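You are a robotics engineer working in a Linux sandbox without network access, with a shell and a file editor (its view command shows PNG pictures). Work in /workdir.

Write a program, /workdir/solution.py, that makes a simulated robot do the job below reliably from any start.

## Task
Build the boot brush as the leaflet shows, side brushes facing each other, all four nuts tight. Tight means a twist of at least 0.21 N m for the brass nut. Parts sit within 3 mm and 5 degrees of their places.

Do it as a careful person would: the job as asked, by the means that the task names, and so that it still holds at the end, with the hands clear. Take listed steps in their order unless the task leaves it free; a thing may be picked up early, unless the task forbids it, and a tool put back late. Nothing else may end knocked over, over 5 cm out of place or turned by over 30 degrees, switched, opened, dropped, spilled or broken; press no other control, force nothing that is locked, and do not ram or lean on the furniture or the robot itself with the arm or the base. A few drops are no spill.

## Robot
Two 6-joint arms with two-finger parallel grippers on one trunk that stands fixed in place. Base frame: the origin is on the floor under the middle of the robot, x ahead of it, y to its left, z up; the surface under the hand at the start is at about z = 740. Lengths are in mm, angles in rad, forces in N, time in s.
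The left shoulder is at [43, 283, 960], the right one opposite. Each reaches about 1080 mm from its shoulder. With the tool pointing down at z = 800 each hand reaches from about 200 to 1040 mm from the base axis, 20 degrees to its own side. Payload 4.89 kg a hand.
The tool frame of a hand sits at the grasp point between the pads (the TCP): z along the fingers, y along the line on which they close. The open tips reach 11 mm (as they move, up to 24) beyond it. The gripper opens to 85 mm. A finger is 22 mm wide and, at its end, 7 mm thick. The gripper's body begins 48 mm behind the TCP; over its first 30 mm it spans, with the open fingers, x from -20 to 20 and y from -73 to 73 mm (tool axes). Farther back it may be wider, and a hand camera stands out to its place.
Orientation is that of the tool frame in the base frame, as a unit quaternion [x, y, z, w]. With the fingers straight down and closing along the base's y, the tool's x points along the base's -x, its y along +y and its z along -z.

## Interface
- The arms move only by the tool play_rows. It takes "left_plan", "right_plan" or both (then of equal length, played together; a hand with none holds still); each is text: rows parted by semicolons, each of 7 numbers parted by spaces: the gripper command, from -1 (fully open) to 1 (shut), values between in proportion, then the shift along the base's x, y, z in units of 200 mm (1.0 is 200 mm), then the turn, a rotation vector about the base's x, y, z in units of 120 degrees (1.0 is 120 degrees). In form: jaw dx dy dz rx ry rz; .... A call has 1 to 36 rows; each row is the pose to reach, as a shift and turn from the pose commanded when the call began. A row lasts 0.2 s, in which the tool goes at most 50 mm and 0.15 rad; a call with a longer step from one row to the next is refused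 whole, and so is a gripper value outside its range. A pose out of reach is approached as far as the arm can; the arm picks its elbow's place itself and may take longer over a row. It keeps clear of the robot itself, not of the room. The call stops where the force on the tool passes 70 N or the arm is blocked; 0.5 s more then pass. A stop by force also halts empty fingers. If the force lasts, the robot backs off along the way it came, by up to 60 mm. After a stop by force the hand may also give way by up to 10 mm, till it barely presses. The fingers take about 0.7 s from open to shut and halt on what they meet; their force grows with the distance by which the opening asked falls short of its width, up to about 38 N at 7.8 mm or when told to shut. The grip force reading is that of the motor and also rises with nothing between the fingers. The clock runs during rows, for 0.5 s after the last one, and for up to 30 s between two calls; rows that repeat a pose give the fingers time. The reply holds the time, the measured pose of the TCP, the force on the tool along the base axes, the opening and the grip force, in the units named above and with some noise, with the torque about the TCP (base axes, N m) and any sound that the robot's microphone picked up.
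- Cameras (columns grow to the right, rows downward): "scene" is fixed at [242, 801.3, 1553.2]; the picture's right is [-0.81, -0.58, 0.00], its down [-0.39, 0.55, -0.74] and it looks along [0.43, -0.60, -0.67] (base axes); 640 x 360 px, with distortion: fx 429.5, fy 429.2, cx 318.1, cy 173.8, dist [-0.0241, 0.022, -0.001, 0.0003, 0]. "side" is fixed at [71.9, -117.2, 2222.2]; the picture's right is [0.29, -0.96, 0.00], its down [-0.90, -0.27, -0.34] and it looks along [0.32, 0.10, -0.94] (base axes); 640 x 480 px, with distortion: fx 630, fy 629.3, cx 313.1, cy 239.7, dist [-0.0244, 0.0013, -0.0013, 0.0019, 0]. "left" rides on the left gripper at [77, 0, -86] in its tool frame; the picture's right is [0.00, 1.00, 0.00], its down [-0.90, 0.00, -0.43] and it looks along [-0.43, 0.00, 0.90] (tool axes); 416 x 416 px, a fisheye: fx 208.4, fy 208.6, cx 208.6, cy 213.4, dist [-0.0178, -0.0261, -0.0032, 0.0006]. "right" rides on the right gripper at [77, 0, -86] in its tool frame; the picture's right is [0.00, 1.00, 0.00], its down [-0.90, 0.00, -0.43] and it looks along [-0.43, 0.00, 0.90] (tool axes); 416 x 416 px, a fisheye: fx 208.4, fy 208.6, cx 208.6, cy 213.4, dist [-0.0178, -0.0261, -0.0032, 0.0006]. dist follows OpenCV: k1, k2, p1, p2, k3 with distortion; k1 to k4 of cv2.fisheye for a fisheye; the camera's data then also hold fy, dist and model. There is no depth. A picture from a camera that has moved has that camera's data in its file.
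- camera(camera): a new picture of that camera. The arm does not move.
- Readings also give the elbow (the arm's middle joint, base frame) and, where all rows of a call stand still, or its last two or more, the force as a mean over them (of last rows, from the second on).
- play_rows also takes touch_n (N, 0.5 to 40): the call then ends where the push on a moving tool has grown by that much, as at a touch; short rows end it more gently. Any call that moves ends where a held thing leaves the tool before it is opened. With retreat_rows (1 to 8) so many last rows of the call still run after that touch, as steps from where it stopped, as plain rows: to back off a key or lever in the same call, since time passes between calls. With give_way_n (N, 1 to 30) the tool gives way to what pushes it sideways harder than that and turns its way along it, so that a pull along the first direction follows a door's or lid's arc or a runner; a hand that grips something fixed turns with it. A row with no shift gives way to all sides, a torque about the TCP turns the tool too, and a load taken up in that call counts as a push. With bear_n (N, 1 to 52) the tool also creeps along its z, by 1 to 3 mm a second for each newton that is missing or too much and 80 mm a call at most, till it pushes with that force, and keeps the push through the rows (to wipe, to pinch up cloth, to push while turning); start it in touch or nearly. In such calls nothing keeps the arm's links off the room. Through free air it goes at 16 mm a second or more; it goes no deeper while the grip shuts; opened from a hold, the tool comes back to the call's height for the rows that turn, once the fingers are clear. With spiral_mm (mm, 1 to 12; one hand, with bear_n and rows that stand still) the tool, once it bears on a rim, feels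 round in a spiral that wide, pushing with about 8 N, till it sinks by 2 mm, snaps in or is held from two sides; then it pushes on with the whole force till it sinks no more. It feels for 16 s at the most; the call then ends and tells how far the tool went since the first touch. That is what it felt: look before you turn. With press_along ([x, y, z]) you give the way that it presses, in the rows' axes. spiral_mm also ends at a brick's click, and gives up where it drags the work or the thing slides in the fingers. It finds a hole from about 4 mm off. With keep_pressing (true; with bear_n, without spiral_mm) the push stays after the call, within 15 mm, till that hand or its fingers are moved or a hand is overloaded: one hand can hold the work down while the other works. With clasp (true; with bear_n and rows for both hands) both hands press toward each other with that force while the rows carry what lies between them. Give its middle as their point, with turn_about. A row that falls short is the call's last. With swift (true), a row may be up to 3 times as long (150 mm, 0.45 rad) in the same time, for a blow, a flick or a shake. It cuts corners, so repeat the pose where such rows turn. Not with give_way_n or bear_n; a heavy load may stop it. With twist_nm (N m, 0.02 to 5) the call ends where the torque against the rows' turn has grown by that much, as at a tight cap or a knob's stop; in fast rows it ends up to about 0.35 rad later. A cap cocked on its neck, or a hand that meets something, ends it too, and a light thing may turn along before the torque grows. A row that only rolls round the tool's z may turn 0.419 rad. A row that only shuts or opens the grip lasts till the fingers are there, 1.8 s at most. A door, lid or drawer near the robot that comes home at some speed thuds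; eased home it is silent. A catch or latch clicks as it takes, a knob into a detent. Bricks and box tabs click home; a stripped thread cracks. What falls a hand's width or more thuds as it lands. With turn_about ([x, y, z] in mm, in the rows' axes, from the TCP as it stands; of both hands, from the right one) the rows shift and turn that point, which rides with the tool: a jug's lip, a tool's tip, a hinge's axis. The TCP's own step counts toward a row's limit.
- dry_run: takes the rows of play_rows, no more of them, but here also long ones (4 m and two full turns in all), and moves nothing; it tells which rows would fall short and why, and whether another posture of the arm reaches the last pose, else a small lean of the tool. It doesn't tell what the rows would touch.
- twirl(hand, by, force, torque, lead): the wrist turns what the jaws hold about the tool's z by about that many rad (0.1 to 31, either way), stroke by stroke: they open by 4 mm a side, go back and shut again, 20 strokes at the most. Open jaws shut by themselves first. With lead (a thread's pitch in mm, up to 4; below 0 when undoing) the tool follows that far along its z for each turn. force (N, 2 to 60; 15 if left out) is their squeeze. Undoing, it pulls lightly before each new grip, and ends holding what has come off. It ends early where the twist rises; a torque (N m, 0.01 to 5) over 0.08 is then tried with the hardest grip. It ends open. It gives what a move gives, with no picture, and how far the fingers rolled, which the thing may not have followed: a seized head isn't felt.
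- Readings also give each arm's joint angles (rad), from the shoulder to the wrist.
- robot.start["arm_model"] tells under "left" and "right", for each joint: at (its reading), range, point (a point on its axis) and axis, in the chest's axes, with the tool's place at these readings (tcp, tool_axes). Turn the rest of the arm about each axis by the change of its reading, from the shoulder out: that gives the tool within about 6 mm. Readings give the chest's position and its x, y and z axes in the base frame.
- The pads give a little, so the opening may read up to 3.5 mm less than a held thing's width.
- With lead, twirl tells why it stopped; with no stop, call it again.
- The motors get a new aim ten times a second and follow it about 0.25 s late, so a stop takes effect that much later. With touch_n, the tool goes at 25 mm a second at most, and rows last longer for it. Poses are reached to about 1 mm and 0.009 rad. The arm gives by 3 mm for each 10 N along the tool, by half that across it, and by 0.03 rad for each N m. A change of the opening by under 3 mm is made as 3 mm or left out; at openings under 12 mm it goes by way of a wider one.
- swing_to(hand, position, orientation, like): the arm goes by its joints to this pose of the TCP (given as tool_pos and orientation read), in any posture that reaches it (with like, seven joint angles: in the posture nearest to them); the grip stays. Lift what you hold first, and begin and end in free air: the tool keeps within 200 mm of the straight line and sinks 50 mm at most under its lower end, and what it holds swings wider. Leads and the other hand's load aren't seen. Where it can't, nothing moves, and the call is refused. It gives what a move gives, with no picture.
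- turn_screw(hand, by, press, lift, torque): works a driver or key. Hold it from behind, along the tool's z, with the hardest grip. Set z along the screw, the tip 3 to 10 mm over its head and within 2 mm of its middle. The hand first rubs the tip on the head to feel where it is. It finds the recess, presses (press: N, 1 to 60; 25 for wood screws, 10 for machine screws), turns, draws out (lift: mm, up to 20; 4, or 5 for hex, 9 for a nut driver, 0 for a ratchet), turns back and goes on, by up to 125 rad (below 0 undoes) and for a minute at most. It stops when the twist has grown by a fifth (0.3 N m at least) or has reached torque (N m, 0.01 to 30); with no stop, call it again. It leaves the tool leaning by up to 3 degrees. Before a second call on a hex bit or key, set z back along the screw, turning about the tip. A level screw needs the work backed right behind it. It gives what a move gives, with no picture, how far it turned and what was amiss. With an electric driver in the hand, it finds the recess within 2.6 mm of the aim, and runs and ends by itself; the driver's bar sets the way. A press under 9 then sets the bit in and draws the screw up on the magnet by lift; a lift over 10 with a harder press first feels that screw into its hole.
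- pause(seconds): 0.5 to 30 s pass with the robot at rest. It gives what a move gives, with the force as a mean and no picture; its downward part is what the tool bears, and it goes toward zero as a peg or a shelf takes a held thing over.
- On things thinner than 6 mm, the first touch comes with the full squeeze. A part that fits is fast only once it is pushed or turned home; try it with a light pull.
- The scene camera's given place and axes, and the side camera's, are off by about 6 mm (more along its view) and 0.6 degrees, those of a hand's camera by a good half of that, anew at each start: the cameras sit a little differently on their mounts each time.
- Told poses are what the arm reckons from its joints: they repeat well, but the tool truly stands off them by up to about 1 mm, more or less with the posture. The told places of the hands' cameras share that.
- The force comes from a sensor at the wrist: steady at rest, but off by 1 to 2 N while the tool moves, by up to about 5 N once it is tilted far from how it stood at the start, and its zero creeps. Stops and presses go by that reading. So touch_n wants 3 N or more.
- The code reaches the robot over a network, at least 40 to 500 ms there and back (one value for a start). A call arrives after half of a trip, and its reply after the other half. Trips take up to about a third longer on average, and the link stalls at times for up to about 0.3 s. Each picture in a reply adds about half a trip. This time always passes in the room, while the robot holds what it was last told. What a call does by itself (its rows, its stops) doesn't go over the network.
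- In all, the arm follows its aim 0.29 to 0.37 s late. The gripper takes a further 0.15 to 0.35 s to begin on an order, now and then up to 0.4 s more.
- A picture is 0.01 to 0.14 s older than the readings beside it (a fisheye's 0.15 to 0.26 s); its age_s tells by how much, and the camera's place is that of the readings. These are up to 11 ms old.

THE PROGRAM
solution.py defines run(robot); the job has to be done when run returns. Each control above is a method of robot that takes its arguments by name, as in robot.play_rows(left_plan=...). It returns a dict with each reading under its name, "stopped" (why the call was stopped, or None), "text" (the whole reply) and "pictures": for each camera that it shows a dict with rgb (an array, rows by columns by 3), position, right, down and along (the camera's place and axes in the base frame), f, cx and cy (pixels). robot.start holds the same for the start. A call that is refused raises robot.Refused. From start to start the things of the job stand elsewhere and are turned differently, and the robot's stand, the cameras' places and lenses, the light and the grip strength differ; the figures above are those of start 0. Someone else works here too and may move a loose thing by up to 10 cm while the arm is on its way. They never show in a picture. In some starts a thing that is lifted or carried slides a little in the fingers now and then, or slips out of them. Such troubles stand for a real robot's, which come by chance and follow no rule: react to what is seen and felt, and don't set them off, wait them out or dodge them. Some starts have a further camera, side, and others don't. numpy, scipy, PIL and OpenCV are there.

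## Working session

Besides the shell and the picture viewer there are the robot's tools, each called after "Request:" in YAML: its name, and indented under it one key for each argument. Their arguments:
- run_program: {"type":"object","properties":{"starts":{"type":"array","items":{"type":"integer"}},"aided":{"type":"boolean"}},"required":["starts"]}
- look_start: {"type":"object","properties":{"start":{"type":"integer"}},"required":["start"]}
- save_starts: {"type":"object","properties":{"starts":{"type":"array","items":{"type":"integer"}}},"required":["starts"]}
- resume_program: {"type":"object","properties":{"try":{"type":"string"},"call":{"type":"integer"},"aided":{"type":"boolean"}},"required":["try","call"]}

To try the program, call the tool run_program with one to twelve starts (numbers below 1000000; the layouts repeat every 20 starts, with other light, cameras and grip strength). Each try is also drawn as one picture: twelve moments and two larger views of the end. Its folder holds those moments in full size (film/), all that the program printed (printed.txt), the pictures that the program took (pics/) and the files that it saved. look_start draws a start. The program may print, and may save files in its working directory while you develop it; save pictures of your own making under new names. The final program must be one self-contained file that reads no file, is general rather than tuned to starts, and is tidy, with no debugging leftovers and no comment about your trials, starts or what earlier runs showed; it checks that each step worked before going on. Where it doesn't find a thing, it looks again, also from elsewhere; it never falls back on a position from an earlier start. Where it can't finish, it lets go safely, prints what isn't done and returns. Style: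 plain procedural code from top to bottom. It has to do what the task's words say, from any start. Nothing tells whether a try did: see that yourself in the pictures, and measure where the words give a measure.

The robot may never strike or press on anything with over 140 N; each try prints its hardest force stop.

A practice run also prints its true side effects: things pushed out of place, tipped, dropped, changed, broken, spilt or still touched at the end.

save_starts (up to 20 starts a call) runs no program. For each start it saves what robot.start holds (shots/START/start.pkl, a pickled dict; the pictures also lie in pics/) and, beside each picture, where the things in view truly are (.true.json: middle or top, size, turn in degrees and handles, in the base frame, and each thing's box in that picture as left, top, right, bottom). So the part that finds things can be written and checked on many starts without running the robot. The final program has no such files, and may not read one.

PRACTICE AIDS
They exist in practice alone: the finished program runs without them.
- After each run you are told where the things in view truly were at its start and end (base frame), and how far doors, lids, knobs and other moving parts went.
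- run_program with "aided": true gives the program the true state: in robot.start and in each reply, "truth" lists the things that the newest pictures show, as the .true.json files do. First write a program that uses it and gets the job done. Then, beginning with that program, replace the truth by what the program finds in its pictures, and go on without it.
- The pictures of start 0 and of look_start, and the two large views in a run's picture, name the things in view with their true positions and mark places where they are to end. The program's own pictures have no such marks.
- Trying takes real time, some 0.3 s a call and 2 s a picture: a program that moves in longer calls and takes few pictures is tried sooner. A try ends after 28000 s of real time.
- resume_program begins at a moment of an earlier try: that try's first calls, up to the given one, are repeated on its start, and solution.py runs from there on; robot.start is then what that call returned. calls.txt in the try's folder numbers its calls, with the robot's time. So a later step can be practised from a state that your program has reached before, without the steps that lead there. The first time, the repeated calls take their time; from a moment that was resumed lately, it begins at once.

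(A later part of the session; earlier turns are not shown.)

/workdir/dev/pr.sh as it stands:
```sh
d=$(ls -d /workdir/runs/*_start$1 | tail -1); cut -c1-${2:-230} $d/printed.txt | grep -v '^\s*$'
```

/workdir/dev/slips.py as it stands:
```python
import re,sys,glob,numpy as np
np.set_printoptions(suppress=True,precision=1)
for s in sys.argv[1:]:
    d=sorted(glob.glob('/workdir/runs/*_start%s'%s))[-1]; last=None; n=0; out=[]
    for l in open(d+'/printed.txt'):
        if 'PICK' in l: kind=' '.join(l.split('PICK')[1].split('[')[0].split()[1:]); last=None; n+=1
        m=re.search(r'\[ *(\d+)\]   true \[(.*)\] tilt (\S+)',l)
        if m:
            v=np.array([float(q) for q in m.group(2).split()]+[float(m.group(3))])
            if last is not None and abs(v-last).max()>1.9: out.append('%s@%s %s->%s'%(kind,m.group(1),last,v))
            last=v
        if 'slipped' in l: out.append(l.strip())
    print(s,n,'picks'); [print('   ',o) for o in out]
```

Request:
run_program:
  starts: [8,10,11,12,13,14,15,16,17,18,19,21]
  aided: true

```text
start 8: the program ran to its end; ended at 1039 s after 663 calls; force stops 0; side effects: none; picture: runs/016_start8/film.png
truly, at the start (base frame, mm): boot brush base middle [682.0, 106.0, 817.0], turned 91.0 degrees; sole brush middle [499.0, 146.0, 760.0], turned -11.0 degrees; sole brush middle [639.0, 422.0, 760.0], turned -169.0 degrees; sole brush middle [747.0, 315.0, 760.0], turned -98.0 degrees; heel bar middle [792.0, 448.0, 757.0], turned -27.0 degrees; wooden cheek middle [765.0, -124.0, 792.0], turned 27.0 degrees; side brush middle [655.0, -97.0, 769.0], turned -165.0 degrees; top rail middle [794.0, -310.0, 744.0], turned -149.0 degrees; wooden cheek middle [709.0, 581.0, 792.0], turned -158.0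 degrees; side brush middle [560.0, -187.0, 769.0], turned 2.0 degrees; top rail middle [489.0, 490.0, 744.0], turned 67.0 degrees; brass nut middle [668.0, -193.0, 747.0], turned 25.0 degrees; brass nut middle [475.0, -54.0, 747.0], turned 63.0 degrees; brass nut middle [476.0, -339.0, 747.0], turned 52.0 degrees; brass nut middle [538.0, -10.0, 747.0], turned 165.0 degrees
truly, at the end (base frame, mm): boot brush base middle [682.0, 106.0, 817.0], turned 91.0 degrees; sole brush middle [616.0, 104.0, 784.0], turned -89.0 degrees; sole brush middle [668.0, 105.0, 784.0], turned 91.0 degrees; sole brush middle [720.0, 106.0, 784.0], turned 91.0 degrees; heel bar middle [764.0, 106.0, 781.0], turned 91.0 degrees; wooden cheek middle [765.0, -124.0, 792.0], turned 27.0 degrees; side brush middle [655.0, -97.0, 769.0], turned -165.0 degrees; top rail middle [794.0, -310.0, 744.0], turned -149.0 degrees; wooden cheek middle [617.0, 545.0, 756.0], turned -156.0 degrees; side brush middle [560.0, -187.0, 769.0], turned 2.0 degrees; top rail middle [489.0, 490.0, 744.0], turned 67.0 degrees; brass nut middle [668.0, -193.0, 747.0], turned 25.0 degrees; brass nut middle [475.0, -54.0, 747.0], turned 63.0 degrees; brass nut middle [476.0, -339.0, 747.0], turned 52.0 degrees; brass nut middle [538.0, -10.0, 747.0], turned 165.0 degrees

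start 10: the program ran to its end; ended at 1968 s after 1071 calls; force stops 0; side effects: none; picture: runs/016_start10/film.png
truly, at the start (base frame, mm): boot brush base middle [524.0, -25.0, 817.0], turned -90.0 degrees; sole brush middle [340.0, 159.0, 760.0], turned 77.0 degrees; sole brush middle [353.0, 25.0, 760.0], turned -129.0 degrees; sole brush middle [660.0, 182.0, 760.0], turned -103.0 degrees; heel bar middle [696.0, 308.0, 757.0], turned -134.0 degrees; wooden cheek middle [688.0, -143.0, 792.0], turned 3.0 degrees; side brush middle [589.0, -270.0, 769.0], turned 33.0 degrees; top rail middle [538.0, -440.0, 744.0], turned 129.0 degrees; wooden cheek middle [493.0, 260.0, 792.0], turned -124.0 degrees; side brush middle [662.0, -402.0, 769.0], turned -74.0 degrees; top rail middle [400.0, 440.0, 744.0], turned 14.0 degrees; brass nut middle [333.0, -179.0, 747.0], turned 36.0 degrees; brass nut middle [430.0, -392.0, 747.0], turned 167.0 degrees; brass nut middle [463.0, -286.0, 747.0], turned 6.0 degrees; brass nut middle [744.0, -278.0, 747.0], turned 80.0 degrees; boot brush leaflet middle [843.0, 3.0, 873.0], turned -91.0 degrees
truly, at the end (base frame, mm): boot brush base middle [524.0, -25.0, 817.0], turned -90.0 degrees; sole brush middle [486.0, -25.0, 784.0], turned 91.0 degrees; sole brush middle [538.0, -24.0, 784.0], turned -90.0 degrees; sole brush middle [590.0, -24.0, 784.0], turned 90.0 degrees; heel bar middle [441.0, -25.0, 781.0], turned 90.0 degrees; wooden cheek middle [538.0, -125.0, 816.0], turned -89.0 degrees; side brush middle [589.0, -270.0, 769.0], turned 33.0 degrees; top rail middle [538.0, -440.0, 744.0], turned 129.0 degrees; wooden cheek middle [451.0, 193.0, 756.0], turned 62.0 degrees; side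 brush middle [662.0, -402.0, 769.0], turned -74.0 degrees; top rail middle [400.0, 440.0, 744.0], turned 14.0 degrees; brass nut middle [333.0, -179.0, 747.0], turned 36.0 degrees; brass nut middle [430.0, -392.0, 747.0], turned 167.0 degrees; brass nut middle [463.0, -286.0, 747.0], turned 6.0 degrees; brass nut middle [744.0, -278.0, 747.0], turned 80.0 degrees

start 11: the program ran to its end; ended at 2285 s after 810 calls; force stops 0; side effects: none; picture: runs/016_start11/film.png
truly, at the start (base frame, mm): boot brush base middle [567.0, 63.0, 817.0], turned -4.0 degrees; sole brush middle [474.0, 413.0, 760.0], turned -70.0 degrees; sole brush middle [441.0, 233.0, 760.0], turned -161.0 degrees; sole brush middle [635.0, 241.0, 760.0], turned 17.0 degrees; heel bar middle [590.0, 459.0, 757.0], turned -22.0 degrees; wooden cheek middle [550.0, -209.0, 792.0], turned 48.0 degrees; side brush middle [442.0, -327.0, 769.0], turned 108.0 degrees; top rail middle [709.0, -361.0, 744.0], turned -118.0 degrees; wooden cheek middle [743.0, 410.0, 792.0], turned -38.0 degrees; side brush middle [670.0, -147.0, 769.0], turned -125.0 degrees; top rail middle [494.0, 553.0, 744.0], turned -100.0 degrees; brass nut middle [347.0, 102.0, 747.0], turned -150.0 degrees; brass nut middle [408.0, -146.0, 747.0], turned -53.0 degrees; brass nut middle [364.0, 38.0, 747.0], turned 40.0 degrees; brass nut middle [517.0, -80.0, 747.0], turned -164.0 degrees; boot brush leaflet middle [837.0, 14.0, 873.0], turned -91.0 degrees
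truly, at the end (base frame, mm): boot brush base middle [566.0, 63.0, 817.0], turned -3.0 degrees; sole brush middle [564.0, 25.0, 784.0], turned -4.0 degrees; sole brush middle [570.0, 129.0, 784.0], turned 177.0 degrees; sole brush middle [567.0, 77.0, 784.0], turned -3.0 degrees; heel bar middle [561.0, -19.0, 781.0], turned -3.0 degrees; wooden cheek middle [467.0, 82.0, 816.0], turned 176.0 degrees; side brush middle [644.0, 72.0, 838.0], turned -3.0 degrees; top rail middle [467.0, 83.0, 873.0], turned -3.0 degrees; wooden cheek middle [666.0, 71.0, 816.0], turned -3.0 degrees; side brush middle [489.0, 82.0, 838.0], turned 176.0 degrees; top rail middle [667.0, 71.0, 873.0], turned 176.0 degrees; brass nut middle [464.0, 28.0, 884.0], turned -174.0 degrees; brass nut middle [664.0, 16.0, 884.0], turned -76.0 degrees; brass nut middle [470.0, 138.0, 884.0], turned 16.0 degrees; brass nut middle [670.0, 126.0, 884.0], turned -95.0 degrees

start 12: the program ran to its end; ended at 2529 s after 1511 calls; force stops 0; side effects: none; picture: runs/016_start12/film.png
truly, at the start (base frame, mm): boot brush base middle [503.0, 27.0, 817.0], turned -83.0 degrees; sole brush middle [502.0, 223.0, 760.0], turned -151.0 degrees; sole brush middle [409.0, 418.0, 760.0], turned -177.0 degrees; sole brush middle [368.0, 306.0, 760.0], turned 128.0 degrees; heel bar middle [673.0, 158.0, 757.0], turned 93.0 degrees; wooden cheek middle [630.0, -500.0, 792.0], turned -99.0 degrees; side brush middle [547.0, -191.0, 769.0], turned 73.0 degrees; top rail middle [651.0, -407.0, 744.0], turned -78.0 degrees; wooden cheek middle [582.0, 338.0, 792.0], turned 113.0 degrees; side brush middle [592.0, -313.0, 769.0], turned -90.0 degrees; top rail middle [599.0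, 473.0, 744.0], turned -144.0 degrees; brass nut middle [444.0, -305.0, 747.0], turned 127.0 degrees; brass nut middle [359.0, -208.0, 747.0], turned -95.0 degrees; brass nut middle [768.0, -307.0, 747.0], turned -83.0 degrees; brass nut middle [441.0, -160.0, 747.0], turned -166.0 degrees; boot brush leaflet middle [860.0, -42.0, 873.0], turned -86.0 degrees
truly, at the end (base frame, mm): boot brush base middle [503.0, 28.0, 817.0], turned -83.0 degrees; sole brush middle [465.0, 24.0, 784.0], turned 97.0 degrees; sole brush middle [516.0, 30.0, 784.0], turned 97.0 degrees; sole brush middle [568.0, 36.0, 784.0], turned 97.0 degrees; heel bar middle [421.0, 18.0, 781.0], turned 97.0 degrees; wooden cheek middle [529.0, -69.0, 816.0], turned -83.0 degrees; side brush middle [507.0, 108.0, 838.0], turned 97.0 degrees; top rail middle [652.0, -409.0, 744.0], turned -76.0 degrees; wooden cheek middle [504.0, 129.0, 816.0], turned 97.0 degrees; side brush middle [566.0, -425.0, 768.0], turned 14.0 degrees; top rail middle [599.0, 473.0, 744.0], turned -144.0 degrees; brass nut middle [444.0, -305.0, 747.0], turned 127.0 degrees; brass nut middle [359.0, -208.0, 747.0], turned -95.0 degrees; brass nut middle [768.0, -307.0, 747.0], turned -83.0 degrees; brass nut middle [441.0, -160.0, 747.0], turned -166.0 degrees

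start 13: the program ran to its end; ended at 2317 s after 788 calls; force stops 0; side effects: none; picture: runs/016_start13/film.png
truly, at the start (base frame, mm): boot brush base middle [671.0, -66.0, 817.0], turned -92.0 degrees; sole brush middle [733.0, 197.0, 760.0], turned -79.0 degrees; sole brush middle [552.0, 252.0, 760.0], turned -133.0 degrees; sole brush middle [497.0, 58.0, 760.0], turned 45.0 degrees; heel bar middle [605.0, 146.0, 757.0], turned 12.0 degrees; wooden cheek middle [626.0, -372.0, 792.0], turned 154.0 degrees; side brush middle [771.0, -271.0, 769.0], turned 38.0 degrees; top rail middle [790.0, -375.0, 744.0], turned -73.0 degrees; wooden cheek middle [895.0, 209.0, 792.0], turned -109.0 degrees; side brush middle [560.0, -248.0, 769.0], turned 61.0 degrees; top rail middle [859.0, 346.0, 744.0], turned -87.0 degrees; brass nut middle [831.0, -46.0, 747.0], turned 115.0 degrees; brass nut middle [510.0, -99.0, 747.0], turned 180.0 degrees; brass nut middle [781.0, -545.0, 747.0], turned -28.0 degrees; brass nut middle [849.0, -192.0, 747.0], turned -94.0 degrees
truly, at the end (base frame, mm): boot brush base middle [671.0, -66.0, 817.0], turned -92.0 degrees; sole brush middle [634.0, -65.0, 784.0], turned -92.0 degrees; sole brush middle [737.0, -68.0, 784.0], turned 88.0 degrees; sole brush middle [685.0, -67.0, 784.0], turned 88.0 degrees; heel bar middle [589.0, -63.0, 781.0], turned -92.0 degrees; wooden cheek middle [682.0, -166.0, 816.0], turned -92.0 degrees; side brush middle [687.0, 11.0, 838.0], turned 88.0 degrees; top rail middle [682.0, -166.0, 873.0], turned -92.0 degrees; wooden cheek middle [688.0, 32.0, 816.0], turned 88.0 degrees; side brush middle [683.0, -145.0, 838.0], turned -92.0 degrees; top rail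 middle [689.0, 33.0, 873.0], turned -92.0 degrees; brass nut middle [743.0, 32.0, 884.0], turned 93.0 degrees; brass nut middle [627.0, -165.0, 884.0], turned 158.0 degrees; brass nut middle [737.0, -168.0, 884.0], turned -50.0 degrees; brass nut middle [633.0, 35.0, 884.0], turned -29.0 degrees

start 14: the program ran to its end; ended at 2322 s after 1015 calls; force stops 0; side effects: none; picture: runs/016_start14/film.png
truly, at the start (base frame, mm): boot brush base middle [656.0, 63.0, 817.0], turned -100.0 degrees; sole brush middle [541.0, 281.0, 760.0], turned -125.0 degrees; sole brush middle [540.0, 520.0, 760.0], turned 28.0 degrees; sole brush middle [715.0, 311.0, 760.0], turned -43.0 degrees; heel bar middle [841.0, 133.0, 757.0], turned 119.0 degrees; wooden cheek middle [726.0, -273.0, 792.0], turned 73.0 degrees; side brush middle [835.0, 0.0, 769.0], turned 101.0 degrees; top rail middle [732.0, -122.0, 744.0], turned -91.0 degrees; wooden cheek middle [700.0, 434.0, 792.0], turned 92.0 degrees; side brush middle [724.0, -361.0, 769.0], turned 174.0 degrees; top rail middle [710.0, 485.0, 744.0], turned -90.0 degrees; brass nut middle [491.0, 24.0, 747.0], turned 27.0 degrees; brass nut middle [583.0, -291.0, 747.0], turned -151.0 degrees; brass nut middle [737.0, -201.0, 747.0], turned 83.0 degrees; brass nut middle [549.0, -125.0, 747.0], turned -161.0 degrees
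truly, at the end (base frame, mm): boot brush base middle [656.0, 63.0, 817.0], turned -101.0 degrees; sole brush middle [720.0, 50.0, 784.0], turned 79.0 degrees; sole brush middle [669.0, 60.0, 784.0], turned -101.0 degrees; sole brush middle [618.0, 69.0, 784.0], turned -101.0 degrees; heel bar middle [574.0, 78.0, 781.0], turned 80.0 degrees; wooden cheek middle [651.0, -38.0, 816.0], turned -100.0 degrees; side brush middle [683.0, 137.0, 838.0], turned 79.0 degrees; top rail middle [651.0, -38.0, 873.0], turned -100.0 degrees; wooden cheek middle [687.0, 158.0, 816.0], turned 79.0 degrees; side brush middle [655.0, -17.0, 838.0], turned -100.0 degrees; top rail middle [687.0, 158.0, 873.0], turned -101.0 degrees; brass nut middle [634.0, 169.0, 884.0], turned -6.0 degrees; brass nut middle [597.0, -28.0, 884.0], turned 176.0 degrees; brass nut middle [705.0, -48.0, 884.0], turned 47.0 degrees; brass nut middle [742.0, 148.0, 884.0], turned 165.0 degrees

start 15: the program ran to its end; ended at 930 s after 549 calls; force stops 0; side effects: none; picture: runs/016_start15/film.png
truly, at the start (base frame, mm): boot brush base middle [689.0, 55.0, 817.0], turned -177.0 degrees; sole brush middle [456.0, 333.0, 760.0], turned 80.0 degrees; sole brush middle [596.0, 244.0, 760.0], turned 82.0 degrees; sole brush middle [692.0, 247.0, 760.0], turned -83.0 degrees; heel bar middle [477.0, 184.0, 757.0], turned 76.0 degrees; wooden cheek middle [814.0, -285.0, 792.0], turned -137.0 degrees; side brush middle [568.0, -161.0, 769.0], turned 45.0 degrees; top rail middle [543.0, -379.0, 744.0], turned 53.0 degrees; wooden cheek middle [624.0, 402.0, 792.0], turned 94.0 degrees; side brush middle [712.0, -120.0, 769.0], turned 179.0 degrees; top rail middle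 [649.0, 537.0, 744.0], turned -129.0 degrees; brass nut middle [498.0, 73.0, 747.0], turned 86.0 degrees; brass nut middle [521.0, -76.0, 747.0], turned 89.0 degrees; brass nut middle [515.0, -1.0, 747.0], turned 89.0 degrees; brass nut middle [691.0, -207.0, 747.0], turned -19.0 degrees; boot brush leaflet middle [940.0, 70.0, 873.0], turned -89.0 degrees
truly, at the end (base frame, mm): boot brush base middle [689.0, 55.0, 817.0], turned -177.0 degrees; sole brush middle [690.0, 41.0, 784.0], turned 3.0 degrees; sole brush middle [693.0, -11.0, 784.0], turned 3.0 degrees; sole brush middle [687.0, 93.0, 784.0], turned 3.0 degrees; heel bar middle [684.0, 138.0, 781.0], turned 3.0 degrees; wooden cheek middle [790.0, 47.0, 816.0], turned 3.0 degrees; side brush middle [768.0, 45.0, 838.0], turned 3.0 degrees; top rail middle [589.0, 36.0, 873.0], turned -177.0 degrees; wooden cheek middle [590.0, 36.0, 816.0], turned -177.0 degrees; side brush middle [612.0, 37.0, 838.0], turned -177.0 degrees; top rail middle [790.0, 47.0, 873.0], turned -177.0 degrees; brass nut middle [498.0, 73.0, 747.0], turned 86.0 degrees; brass nut middle [521.0, -76.0, 747.0], turned 89.0 degrees; brass nut middle [515.0, -1.0, 747.0], turned 89.0 degrees; brass nut middle [691.0, -207.0, 747.0], turned -19.0 degrees; boot brush leaflet middle [940.0, 70.0, 873.0], turned -89.0 degrees

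start 16: the program ran to its end; ended at 1974 s after 696 calls; force stops 0; side effects: none; picture: runs/016_start16/film.png
truly, at the start (base frame, mm): boot brush base middle [659.0, 10.0, 817.0], turned -175.0 degrees; sole brush middle [477.0, 189.0, 760.0], turned 9.0 degrees; sole brush middle [609.0, 215.0, 760.0], turned -88.0 degrees; sole brush middle [738.0, 217.0, 760.0], turned -83.0 degrees; heel bar middle [855.0, 315.0, 757.0], turned 107.0 degrees; wooden cheek middle [665.0, -185.0, 792.0], turned 84.0 degrees; side brush middle [515.0, -216.0, 769.0], turned -102.0 degrees; top rail middle [537.0, -332.0, 744.0], turned -41.0 degrees; wooden cheek middle [569.0, 364.0, 792.0], turned -95.0 degrees; side brush middle [758.0, -416.0, 769.0], turned -169.0 degrees; top rail middle [572.0, 547.0, 744.0], turned -1.0 degrees; brass nut middle [462.0, 121.0, 747.0], turned -76.0 degrees; brass nut middle [506.0, -148.0, 747.0], turned -86.0 degrees; brass nut middle [673.0, -303.0, 747.0], turned -15.0 degrees; brass nut middle [470.0, 39.0, 747.0], turned -178.0 degrees; boot brush leaflet middle [939.0, -12.0, 873.0], turned -96.0 degrees
truly, at the end (base frame, mm): boot brush base middle [659.0, 10.0, 817.0], turned -175.0 degrees; sole brush middle [659.0, -3.0, 784.0], turned 5.0 degrees; sole brush middle [664.0, -55.0, 784.0], turned 5.0 degrees; sole brush middle [656.0, 49.0, 784.0], turned 5.0 degrees; heel bar middle [653.0, 93.0, 781.0], turned -175.0 degrees; wooden cheek middle [760.0, 5.0, 816.0], turned 4.0 degrees; side brush middle [738.0, 4.0, 838.0], turned 4.0 degrees; top rail middle [760.0, 4.0, 873.0], turned 4.0 degrees; wooden cheek middle [561.0, -11.0, 816.0], turned -175.0 degrees; side brush middle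 [582.0, -9.0, 838.0], turned -175.0 degrees; top rail middle [560.0, -11.0, 873.0], turned -175.0 degrees; brass nut middle [755.0, 59.0, 884.0], turned -94.0 degrees; brass nut middle [556.0, 43.0, 884.0], turned -104.0 degrees; brass nut middle [565.0, -66.0, 884.0], turned -31.0 degrees; brass nut middle [764.0, -50.0, 884.0], turned 163.0 degrees

start 17: the program ran to its end; ended at 1481 s after 912 calls; force stops 0; side effects: none; picture: runs/016_start17/film.png
truly, at the start (base frame, mm): boot brush base middle [528.0, -51.0, 817.0], turned -90.0 degrees; sole brush middle [373.0, -181.0, 760.0], turned -102.0 degrees; sole brush middle [432.0, 158.0, 760.0], turned -88.0 degrees; sole brush middle [489.0, 482.0, 760.0], turned -173.0 degrees; heel bar middle [704.0, 270.0, 757.0], turned -89.0 degrees; wooden cheek middle [571.0, -376.0, 792.0], turned -102.0 degrees; side brush middle [699.0, -323.0, 769.0], turned 173.0 degrees; top rail middle [460.0, -480.0, 744.0], turned -100.0 degrees; wooden cheek middle [549.0, 205.0, 792.0], turned 5.0 degrees; side brush middle [686.0, -138.0, 769.0], turned -80.0 degrees; top rail middle [437.0, 294.0, 744.0], turned -77.0 degrees; brass nut middle [342.0, -273.0, 747.0], turned 85.0 degrees; brass nut middle [558.0, -224.0, 747.0], turned -124.0 degrees; brass nut middle [619.0, -281.0, 747.0], turned -37.0 degrees; brass nut middle [696.0, 17.0, 747.0], turned 124.0 degrees; boot brush leaflet middle [845.0, -5.0, 873.0], turned -91.0 degrees
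truly, at the end (base frame, mm): boot brush base middle [528.0, -51.0, 817.0], turned -90.0 degrees; sole brush middle [335.0, -111.0, 758.0], turned -121.0 degrees; sole brush middle [432.0, 158.0, 760.0], turned -88.0 degrees; sole brush middle [542.0, -51.0, 784.0], turned 90.0 degrees; heel bar middle [704.0, 270.0, 757.0], turned -89.0 degrees; wooden cheek middle [571.0, -376.0, 792.0], turned -102.0 degrees; side brush middle [699.0, -323.0, 769.0], turned 173.0 degrees; top rail middle [460.0, -480.0, 744.0], turned -100.0 degrees; wooden cheek middle [549.0, 205.0, 792.0], turned 5.0 degrees; side brush middle [686.0, -138.0, 769.0], turned -80.0 degrees; top rail middle [437.0, 294.0, 744.0], turned -77.0 degrees; brass nut middle [342.0, -273.0, 747.0], turned 85.0 degrees; brass nut middle [558.0, -224.0, 747.0], turned -124.0 degrees; brass nut middle [619.0, -281.0, 747.0], turned -37.0 degrees; brass nut middle [696.0, 17.0, 747.0], turned 124.0 degrees

start 18: the program ran to its end; ended at 1148 s after 692 calls; force stops 0; side effects: none; picture: runs/016_start18/film.png
truly, at the start (base frame, mm): boot brush base middle [550.0, 0.0, 817.0], turned 87.0 degrees; sole brush middle [351.0, 245.0, 760.0], turned 86.0 degrees; sole brush middle [547.0, 251.0, 760.0], turned -56.0 degrees; sole brush middle [656.0, 220.0, 760.0], turned 93.0 degrees; heel bar middle [719.0, 391.0, 757.0], turned 1.0 degrees; wooden cheek middle [718.0, -269.0, 792.0], turned -137.0 degrees; side brush middle [580.0, -249.0, 769.0], turned 50.0 degrees; top rail middle [595.0, -439.0, 744.0], turned 131.0 degrees; wooden cheek middle [566.0, 349.0, 792.0], turned 93.0 degrees; side brush middle [414.0, -230.0, 769.0], turned -38.0 degrees; top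 rail middle [593.0, 537.0, 744.0], turned -57.0 degrees; brass nut middle [388.0, -350.0, 747.0], turned -55.0 degrees; brass nut middle [464.0, -341.0, 747.0], turned -55.0 degrees; brass nut middle [378.0, -70.0, 747.0], turned -48.0 degrees; brass nut middle [372.0, 58.0, 747.0], turned 12.0 degrees; boot brush leaflet middle [793.0, 76.0, 873.0], turned -91.0 degrees
truly, at the end (base frame, mm): boot brush base middle [550.0, 0.0, 817.0], turned 87.0 degrees; sole brush middle [537.0, 1.0, 784.0], turned 88.0 degrees; sole brush middle [598.0, 274.0, 758.0], turned -61.0 degrees; sole brush middle [664.0, 220.0, 760.0], turned 85.0 degrees; heel bar middle [548.0, 245.0, 778.0], turned 64.0 degrees; wooden cheek middle [718.0, -269.0, 792.0], turned -137.0 degrees; side brush middle [580.0, -249.0, 769.0], turned 50.0 degrees; top rail middle [595.0, -439.0, 744.0], turned 131.0 degrees; wooden cheek middle [405.0, 250.0, 792.0], turned 84.0 degrees; side brush middle [414.0, -230.0, 769.0], turned -38.0 degrees; top rail middle [593.0, 537.0, 744.0], turned -57.0 degrees; brass nut middle [388.0, -350.0, 747.0], turned -55.0 degrees; brass nut middle [464.0, -341.0, 747.0], turned -55.0 degrees; brass nut middle [378.0, -70.0, 747.0], turned -48.0 degrees; brass nut middle [372.0, 58.0, 747.0], turned 12.0 degrees

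start 19: the program ran to its end; ended at 564 s after 364 calls; force stops 0; side effects: none; picture: runs/016_start19/film.png
truly, at the start (base frame, mm): boot brush base middle [642.0, 47.0, 817.0], turned -179.0 degrees; sole brush middle [484.0, 338.0, 760.0], turned 143.0 degrees; sole brush middle [616.0, 235.0, 760.0], turned -69.0 degrees; sole brush middle [717.0, 297.0, 760.0], turned -55.0 degrees; heel bar middle [803.0, 285.0, 757.0], turned 79.0 degrees; wooden cheek middle [688.0, -294.0, 792.0], turned -104.0 degrees; side brush middle [458.0, -11.0, 769.0], turned -112.0 degrees; top rail middle [566.0, -141.0, 744.0], turned -105.0 degrees; wooden cheek middle [509.0, 459.0, 792.0], turned 89.0 degrees; side brush middle [554.0, -260.0, 769.0], turned 144.0 degrees; top rail middle [633.0, 595.0, 744.0], turned 130.0 degrees; brass nut middle [689.0, -191.0, 747.0], turned 165.0 degrees; brass nut middle [655.0, -363.0, 747.0], turned 48.0 degrees; brass nut middle [439.0, -136.0, 747.0], turned -21.0 degrees; brass nut middle [446.0, 90.0, 747.0], turned 20.0 degrees; boot brush leaflet middle [949.0, 74.0, 873.0], turned -87.0 degrees
truly, at the end (base frame, mm): boot brush base middle [642.0, 47.0, 817.0], turned -179.0 degrees; sole brush middle [643.0, 34.0, 784.0], turned -179.0 degrees; sole brush middle [644.0, -18.0, 784.0], turned 1.0 degrees; sole brush middle [642.0, 85.0, 784.0], turned 2.0 degrees; heel bar middle [641.0, 131.0, 781.0], turned 1.0 degrees; wooden cheek middle [543.0, 31.0, 816.0], turned -179.0 degrees; side brush middle [458.0, -11.0, 769.0], turned -112.0 degrees; top rail middle [566.0, -141.0, 744.0], turned -105.0 degrees; wooden cheek middle [742.0, 36.0, 816.0], turned 1.0 degrees; side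 brush middle [554.0, -260.0, 769.0], turned 144.0 degrees; top rail middle [633.0, 595.0, 744.0], turned 130.0 degrees; brass nut middle [689.0, -191.0, 747.0], turned 165.0 degrees; brass nut middle [655.0, -363.0, 747.0], turned 48.0 degrees; brass nut middle [439.0, -136.0, 747.0], turned -21.0 degrees; brass nut middle [446.0, 90.0, 747.0], turned 20.0 degrees; boot brush leaflet middle [949.0, 74.0, 873.0], turned -87.0 degrees

start 21: the program ran to its end; ended at 2991 s after 1521 calls; force stops 0; side effects: none; picture: runs/016_start21/film.png
truly, at the start (base frame, mm): boot brush base middle [575.0, -68.0, 817.0], turned -88.0 degrees; sole brush middle [469.0, 108.0, 760.0], turned 179.0 degrees; sole brush middle [590.0, 160.0, 760.0], turned -76.0 degrees; sole brush middle [491.0, 262.0, 760.0], turned -64.0 degrees; heel bar middle [647.0, 393.0, 757.0], turned -167.0 degrees; wooden cheek middle [498.0, -456.0, 792.0], turned 111.0 degrees; side brush middle [635.0, -402.0, 769.0], turned 7.0 degrees; top rail middle [772.0, -513.0, 744.0], turned 52.0 degrees; wooden cheek middle [793.0, 147.0, 792.0], turned -9.0 degrees; side brush middle [738.0, -145.0, 769.0], turned 31.0 degrees; top rail middle [663.0, 283.0, 744.0], turned -62.0 degrees; brass nut middle [566.0, -259.0, 747.0], turned 3.0 degrees; brass nut middle [751.0, -340.0, 747.0], turned 137.0 degrees; brass nut middle [483.0, -315.0, 747.0], turned -63.0 degrees; brass nut middle [751.0, -284.0, 747.0], turned -13.0 degrees
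truly, at the end (base frame, mm): boot brush base middle [575.0, -68.0, 817.0], turned -88.0 degrees; sole brush middle [537.0, -69.0, 784.0], turned 92.0 degrees; sole brush middle [641.0, -66.0, 784.0], turned -88.0 degrees; sole brush middle [589.0, -67.0, 784.0], turned -88.0 degrees; heel bar middle [492.0, -70.0, 781.0], turned 92.0 degrees; wooden cheek middle [586.0, 33.0, 816.0], turned 92.0 degrees; side brush middle [587.0, 11.0, 838.0], turned 92.0 degrees; top rail middle [593.0, -167.0, 873.0], turned 92.0 degrees; wooden cheek middle [592.0, -167.0, 816.0], turned -88.0 degrees; side brush middle [590.0, -145.0, 838.0], turned -88.0 degrees; top rail middle [585.0, 33.0, 873.0], turned -88.0 degrees; brass nut middle [531.0, 31.0, 884.0], turned -108.0 degrees; brass nut middle [790.0, -298.0, 755.0], turned 141.0 degrees; brass nut middle [647.0, -165.0, 884.0], turned -85.0 degrees; brass nut middle [538.0, -169.0, 884.0], turned -37.0 degrees
```

```bash
cd /workdir; cat > dev/su.sh <<'E'
# usage: su.sh width maxlines starts...
w=$1; n=$2; shift; shift
for s in "$@"; do echo "== $s"; sh /workdir/dev/pr.sh $s 2000 | grep -E "Looking|Not done|STOP|heard|Error|SET|missing \['|probes ([3-9]|[12][0-9])|is built" | sed -E 's/found .* missing/missing/; s/Looking again: the //; s/ +/ /g; s/STOP call ([0-9]+) .*stopped in row/STOP \1 row/; s/; the commanded.*//; s/(probes [0-9]+).*/\1/; s/SET DOWN ([a-z ]+).*/set \1/; s/extra call [0-9]+//' | tr '\n' '|' | sed -E 's/(\[ ?[0-9]+\] missing \[[^]]*\]\|)(\[ ?[0-9]+\] missing \[[^]]*\]\|)+/\1../g' | cut -c1-$w; echo; done
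E
sh dev/su.sh 900 22 8 10 11 12 13 14 15 16 17 18 19 21; python3 dev/slips.py 8 10 11 12 13 14 15 16 17 18 19 21 | grep -v slipped | cut -c1-100; grep -c . /tmp/pert.txt; grep -E 'Not done|Error|REACH' /tmp/pert.txt | cut -c1-160
```

```text
== 8
[ 239] probes 3|[ 427] STOP 254 row 7 (left hand): the held thing left the tool|cheek slipped out of the left hand.|[ 471] missing ['cheek']|[ 499] STOP 300 row 4 (right hand): the arm was blocked|right hand did not get through: stopped in row 4 (right hand): the arm was blocked|[ 538] missing ['cheek']|[ 566] STOP 345 row 4 (right hand): the arm was blocked (forearm on something outside)|right hand did not get through: stopped in row 4 (right hand): the arm was blocked (forearm on something outside)|[ 604] missing ['cheek']|[ 632] STOP 390 row 4 (right hand): the arm was blocked (forearm on something outside)|right hand did not get through: stopped in row 4 (right hand): the arm was blocked (forearm on something outside)|[ 671] missing ['cheek']|[ 698] STOP 435 row 4 (right hand): the arm was blocked|right hand did not get through: stopped in row 4 (right hand): the arm was blocked|[ 73

== 10
[ 235] probes 5|[ 324] probes 5|[ 623] STOP 347 row 4 (left hand): the held thing left the tool|cheek slipped out of the left hand.|[ 674] missing ['cheek']|..Looking again: no cheek is to be seen.|[ 821] missing ['cheek']|..Looking again: no cheek is to be seen.|[ 972] missing ['cheek']|..Looking again: no cheek is to be seen.|[1123] missing ['cheek']|..Looking again: no cheek is to be seen.|[1274] missing ['cheek']|..Looking again: no cheek is to be seen.|[1420] missing ['cheek']|..Looking again: no cheek is to be seen.|[1564] missing ['cheek']|..Looking again: no cheek is to be seen.|[1711] missing ['cheek']|..Looking again: no cheek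 is to be seen.|[1859] missing ['cheek']|..Looking again: no cheek is to be seen.|Not done: 1 x cheek not fitted; 2 x side brush not fitted; 2 x top rail not fitted; 4 x nut not fitted|

== 11
cheek did not go all the way down.|[ 577] set cheek |The boot brush is built and all four nuts are tight.|

== 12
[ 498] probes 21|sole brush did not go on.|[ 518] set sole brush |[1308] probes 21|side brush did not go on.|[1325] set side brush |[1399]  {'heard': 'thud'}|[1402] STOP 867 row 1 (right hand): the held thing left the tool|side brush slipped out of the right hand.|[1449] missing ['side brush']|..Looking again: no side brush is to be seen.|[1589] missing ['side brush']|..Looking again: no side brush is to be seen.|[1729] missing ['side brush']|..Looking again: no side brush is to be seen.|[1868] missing ['side brush']|..Looking again: no side brush is to be seen.|[2008] missing ['side brush']|..Looking again: no side brush is to be seen.|[2147] missing ['side brush']|..Looking again: no side brush is to be seen.|[2287] missing ['side brush']|..Looking again: no side brush is to be seen.|[2426] missing ['side brush']|..Looking again: no side brush is to be seen.|Not done: 1 x side brush no

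== 13
sole brush is not where it was.|[ 422] set sole brush |The boot brush is built and all four nuts are tight.|

== 14
[ 831] probes 21|cheek did not go on.|[ 853] set cheek |[1240] set top rail |The boot brush is built and all four nuts are tight.|

== 15
[ 537] set cheek |Looking again: row 16 steps farther than a row can; nothing moved.|Looking again: row 14 steps farther than a row can; nothing moved.|Looking again: row 14 steps farther than a row can; nothing moved.|Looking again: row 14 steps farther than a row can; nothing moved.|Looking again: row 14 steps farther than a row can; nothing moved.|Looking again: row 14 steps farther than a row can; nothing moved.|Looking again: row 14 steps farther than a row can; nothing moved.|Looking again: row 14 steps farther than a row can; nothing moved.|Looking again: row 14 steps farther than a row can; nothing moved.|Looking again: row 14 steps farther than a row can; nothing moved.|Not done: row 14 steps farther than a row can; nothing moved; 4 x nut not fitted|

== 16
The boot brush is built and all four nuts are tight.|

== 17
[ 192] STOP 106 row 8 (left hand): the held thing left the tool|sole brush slipped out of the left hand.|[ 237] missing ['sole brush']|..sole brush is not where it was.|[ 381] missing ['sole brush']|..sole brush is not where it was.|[ 526] missing ['sole brush']|..Looking again: row 2 steps farther than a row can; nothing moved.|[ 653] missing ['sole brush']|..sole brush met something on its way down.|[ 804] set sole brush |[ 847] missing ['sole brush']|..Looking again: row 2 steps farther than a row can; nothing moved.|[ 974] missing ['sole brush']|..[1091] STOP 661 row 6 (left hand): the held thing left the tool|sole brush slipped out of the left hand.|[1136] missing ['sole brush']|..Looking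 again: row 2 steps farther than a row can; nothing moved.|[1264] missing ['sole brush']|..Looking again: row 2 steps farther than a row can; nothing moved.|[1390] missing ['sole brush']|..Looking a

== 18
[ 41] missing ['heel bar']|[ 208] STOP 113 row 7 (left hand): the held thing left the tool|[ 208]  {'heard': 'thud'}|sole brush slipped out of the left hand.|fingers did not close on the sole brush.|fingers met something on their way down to the sole brush.|[ 388] missing ['sole brush']|..[ 515] set cheek |[ 553] set heel bar |heel bar is not where it was.|[ 600] missing ['sole brush', 'heel bar']|..sole brush is not where it was.|[ 744] missing ['sole brush', 'heel bar']|..sole brush is not where it was.|[ 888] missing ['sole brush', 'heel bar']|..sole brush is not where it was.|[1034] missing ['heel bar']|..sole brush is not where it was.|Not done: 2 x sole brush not fitted; 1 x heel bar not fitted; 2 x cheek not fitted; 2 x side brush not fitted; 2 x top rail not fitted; 4 x nut not fitted|

== 19
Looking again: row 17 steps farther than a row can; nothing moved.|Looking again: row 14 steps farther than a row can; nothing moved.|Looking again: row 14 steps farther than a row can; nothing moved.|Looking again: row 14 steps farther than a row can; nothing moved.|Looking again: row 14 steps farther than a row can; nothing moved.|Looking again: row 14 steps farther than a row can; nothing moved.|Looking again: row 14 steps farther than a row can; nothing moved.|Looking again: row 14 steps farther than a row can; nothing moved.|Looking again: row 14 steps farther than a row can; nothing moved.|Looking again: row 14 steps farther than a row can; nothing moved.|Not done: row 14 steps farther than a row can; nothing moved; 2 x side brush not fitted; 2 x top rail not fitted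; 4 x nut not fitted|

== 21
[ 45] missing ['cheek']|sole brush is not where it was.|[1215] STOP 621 row 7 (right hand): the held thing left the tool|nut slipped out of the right hand.|[1262] missing ['nut']|..Looking again: no nut is to be seen.|[1866] missing ['nut']|..Looking again: no nut is to be seen.|[1994] missing ['nut']|..Looking again: no nut is to be seen.|[2122] missing ['nut']|..Looking again: no nut is to be seen.|[2252] missing ['nut']|..Looking again: no nut is to be seen.|[2382] missing ['nut']|..Looking again: no nut is to be seen.|[2510] missing ['nut']|..Looking again: no nut is to be seen.|[2638] missing ['nut']|..Looking again: no nut is to be seen.|[2768] missing ['nut']|..Looking again: no nut is to be seen.|[2898] missing ['nut']|..Looking again: no nut is to be seen.|Not done: 1 x nut not fitted|

8 5 picks
    sole brush@145 [-0.3 -0.2  1.   0. ]->[-0.3  0.1 -1.9  2. ]
10 6 picks
11 15 picks
    sole brush@218 [-0.3  0.2  1.4  0. ]->[-0.9  0.7 -3.9  1. ]
    cheek@518 [0.3 0.1 0.5 0. ]->[ -0.9  -0.6 -11.    1. ]
12 10 picks
    sole brush@231 [ 0.1 -0.3  1.   0. ]->[ 0.2 -0.2 -1.8  2. ]
    sole brush@246 [-0.5  0.6 -2.3  2. ]->[-0.5  0.5 -7.   3. ]
    sole brush@675 [0.7 0.2 0.9 0. ]->[-0.4  0.8 -3.9  3. ]
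    cheek@823 [-0.7  0.9  0.5  0. ]->[-0.8 -0.2 -6.   1. ]
    cheek@918 [-0.3 -0.4 -0.2  0. ]->[-0.1 -0.1 -3.1  0. ]
    side brush@1078 [ 0.3  0.1 -0.5  0. ]->[-1.   0.9 -2.8  4. ]
13 16 picks
14 16 picks
    sole brush@148 [2.7 0.2 1.  0. ]->[-0.2  0.7  0.9  0. ]
    sole brush@286 [ 1.7 -0.4 -0.   0. ]->[-0.3  1.   0.4  0. ]
15 12 picks
    sole brush@152 [0.2 0.6 1.  0. ]->[-0.7  0.2 -2.6  2. ]
16 14 picks
17 10 picks
    sole brush@187 [ 0.4 -0.1  1.   0. ]->[-0.3 -0.6 -2.1  3. ]
18 11 picks
19 7 picks
21 15 picks
    sole brush@212 [-0.2 -0.   1.   0. ]->[ 0.1 -0.6 -2.1  2. ]
60
```

```bash
cd /workdir && ls -la . src dev runs | head -100 && wc -l src/*.py
```

```text
.:
total 92
drwxr-xr-x  8 agent agent  4096 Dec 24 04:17 .
drwxr-xr-x 22 root  root   4096 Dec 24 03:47 ..
drwxr-xr-x  2 agent agent  4096 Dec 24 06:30 dev
drwxr-xr-x  2 agent agent  4096 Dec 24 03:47 pics
drwxr-xr-x 39 agent agent  4096 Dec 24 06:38 runs
drwxr-xr-x 42 agent agent  4096 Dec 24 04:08 shots
-rw-r--r--  1 agent agent 60331 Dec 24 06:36 solution.py
drwxr-xr-x  2 agent agent  4096 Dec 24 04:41 src
drwxr-xr-x  3 agent agent  4096 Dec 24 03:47 start0

dev:
total 1660
drwxr-xr-x 2 agent agent   4096 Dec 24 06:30 .
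drwxr-xr-x 8 agent agent   4096 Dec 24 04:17 ..
-rw-r--r-- 1 agent agent   1787 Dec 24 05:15 ba1.py
-rw-r--r-- 1 agent agent   3054 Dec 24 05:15 ba_base.py
-rw-r--r-- 1 agent agent    169 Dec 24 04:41 build.sh
-rw-r--r-- 1 agent agent   1636 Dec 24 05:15 cam.py
-rw-r--r-- 1 agent agent   2280 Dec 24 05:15 collect.py
-rw-r--r-- 1 agent agent   1857 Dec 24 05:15 colstat.py
-rw-r--r-- 1 agent agent   2070 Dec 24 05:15 e_head.py
-rw-r--r-- 1 agent agent   4433 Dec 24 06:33 fake.py
-rw-r--r-- 1 agent agent   1107 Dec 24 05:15 lib0.py
-rw-r--r-- 1 agent agent 962656 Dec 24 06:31 m.png
-rw-r--r-- 1 agent agent 514579 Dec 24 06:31 m2.png
-rw-r--r-- 1 agent agent   4284 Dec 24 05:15 meas.py
-rw-r--r-- 1 agent agent    870 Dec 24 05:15 meas2.py
-rw-r--r-- 1 agent agent   1967 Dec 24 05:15 meas3.py
-rw-r--r-- 1 agent agent    704 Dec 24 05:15 mont.py
-rw-r--r-- 1 agent agent     97 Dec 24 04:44 pr.sh
-rw-r--r-- 1 agent agent    459 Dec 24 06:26 pv.py
-rw-r--r-- 1 agent agent    715 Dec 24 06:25 slips.py
-rw-r--r-- 1 agent agent    581 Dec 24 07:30 su.sh
-rw-r--r-- 1 agent agent   1343 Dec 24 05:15 sv.py
-rw-r--r-- 1 agent agent    526 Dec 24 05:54 t_b2.py
-rw-r--r-- 1 agent agent   1314 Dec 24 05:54 t_block.py
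-rw-r--r-- 1 agent agent   1826 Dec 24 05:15 t_det.py
-rw-r--r-- 1 agent agent   1275 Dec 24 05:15 t_find.py
-rw-r--r-- 1 agent agent    956 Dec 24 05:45 t_find2.py
-rw-r--r-- 1 agent agent   1700 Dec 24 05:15 t_fit.py
-rw-r--r-- 1 agent agent   1269 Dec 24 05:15 t_fit2.py
-rw-r--r-- 1 agent agent   1305 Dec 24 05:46 t_leaf.py
-rw-r--r-- 1 agent agent   1120 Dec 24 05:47 t_leaf2.py
-rw-r--r-- 1 agent agent   1275 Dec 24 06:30 t_match.py
-rw-r--r-- 1 agent agent    688 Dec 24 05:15 truth.py
-rw-r--r-- 1 agent agent  48960 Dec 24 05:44 v1_solution.py
-rw-r--r-- 1 agent agent    565 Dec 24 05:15 vl.py
-rw-r--r-- 1 agent agent   1627 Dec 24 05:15 vv.py
-rw-r--r-- 1 agent agent   5398 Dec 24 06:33 wrap.py
-rw-r--r-- 1 agent agent    924 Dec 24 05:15 x1.py
-rw-r--r-- 1 agent agent   2120 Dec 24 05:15 x2.py
-rw-r--r-- 1 agent agent   1434 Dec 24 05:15 x3.py
-rw-r--r-- 1 agent agent   1120 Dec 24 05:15 x4.py

runs:
total 156
drwxr-xr-x 39 agent agent 4096 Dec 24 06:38 .
drwxr-xr-x  8 agent agent 4096 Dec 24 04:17 ..
drwxr-xr-x  3 agent agent 4096 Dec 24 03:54 002_start8
drwxr-xr-x  4 agent agent 4096 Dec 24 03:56 003_start17
drwxr-xr-x  4 agent agent 4096 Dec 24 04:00 004_start17
drwxr-xr-x  4 agent agent 4096 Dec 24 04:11 006_start17
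drwxr-xr-x  4 agent agent 4096 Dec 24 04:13 007_start17
drwxr-xr-x  4 agent agent 4096 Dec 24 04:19 008_start0
drwxr-xr-x  4 agent agent 4096 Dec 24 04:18 008_start1
drwxr-xr-x  4 agent agent 4096 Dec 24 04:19 008_start15
drwxr-xr-x  4 agent agent 4096 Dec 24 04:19 008_start2
drwxr-xr-x  4 agent agent 4096 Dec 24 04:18 008_start3
drwxr-xr-x  4 agent agent 4096 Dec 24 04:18 008_start8
drwxr-xr-x  4 agent agent 4096 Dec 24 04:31 009_start0
drwxr-xr-x  4 agent agent 4096 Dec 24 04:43 010_start0
drwxr-xr-x  4 agent agent 4096 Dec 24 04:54 011_start0
drwxr-xr-x  4 agent agent 4096 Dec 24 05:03 012_start0
drwxr-xr-x  4 agent agent 4096 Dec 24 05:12 013_start0
drwxr-xr-x  4 agent agent 4096 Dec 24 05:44 014_start0
drwxr-xr-x  4 agent agent 4096 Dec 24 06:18 015_start1
drwxr-xr-x  4 agent agent 4096 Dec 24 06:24 015_start2
drwxr-xr-x  4 agent agent 4096 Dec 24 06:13 015_start3
drwxr-xr-x  4 agent agent 4096 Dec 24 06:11 015_start4
drwxr-xr-x  4 agent agent 4096 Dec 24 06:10 015_start5
drwxr-xr-x  4 agent agent 4096 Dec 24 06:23 015_start6
drwxr-xr-x  4 agent agent 4096 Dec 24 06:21 015_start7
drwxr-xr-x  4 agent agent 4096 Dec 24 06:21 015_start9
drwxr-xr-x  4 agent agent 4096 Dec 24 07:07 016_start10
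drwxr-xr-x  4 agent agent 4096 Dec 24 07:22 016_start11
drwxr-xr-x  4 agent agent 4096 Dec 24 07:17 016_start12
drwxr-xr-x  4 agent agent 4096 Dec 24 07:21 016_start13
drwxr-xr-x  4 agent agent 4096 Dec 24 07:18 016_start14
drwxr-xr-x  4 agent agent 4096 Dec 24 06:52 016_start15
drwxr-xr-x  4 agent agent 4096 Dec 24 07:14 016_start16
drwxr-xr-x  4 agent agent 4096 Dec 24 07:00 016_start17
drwxr-xr-x  4 agent agent 4096 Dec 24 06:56 016_start18
drwxr-xr-x  4 agent agent 4096 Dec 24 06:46 016_start19
drwxr-xr-x  4 agent agent 4096 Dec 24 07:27 016_start21
drwxr-xr-x  4 agent agent 4096 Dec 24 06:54 016_start8

src:
total 72
  223 src/10_shapes.py
  355 src/20_vision.py
  223 src/30_motion.py
  406 src/40_job.py
 1207 total
```

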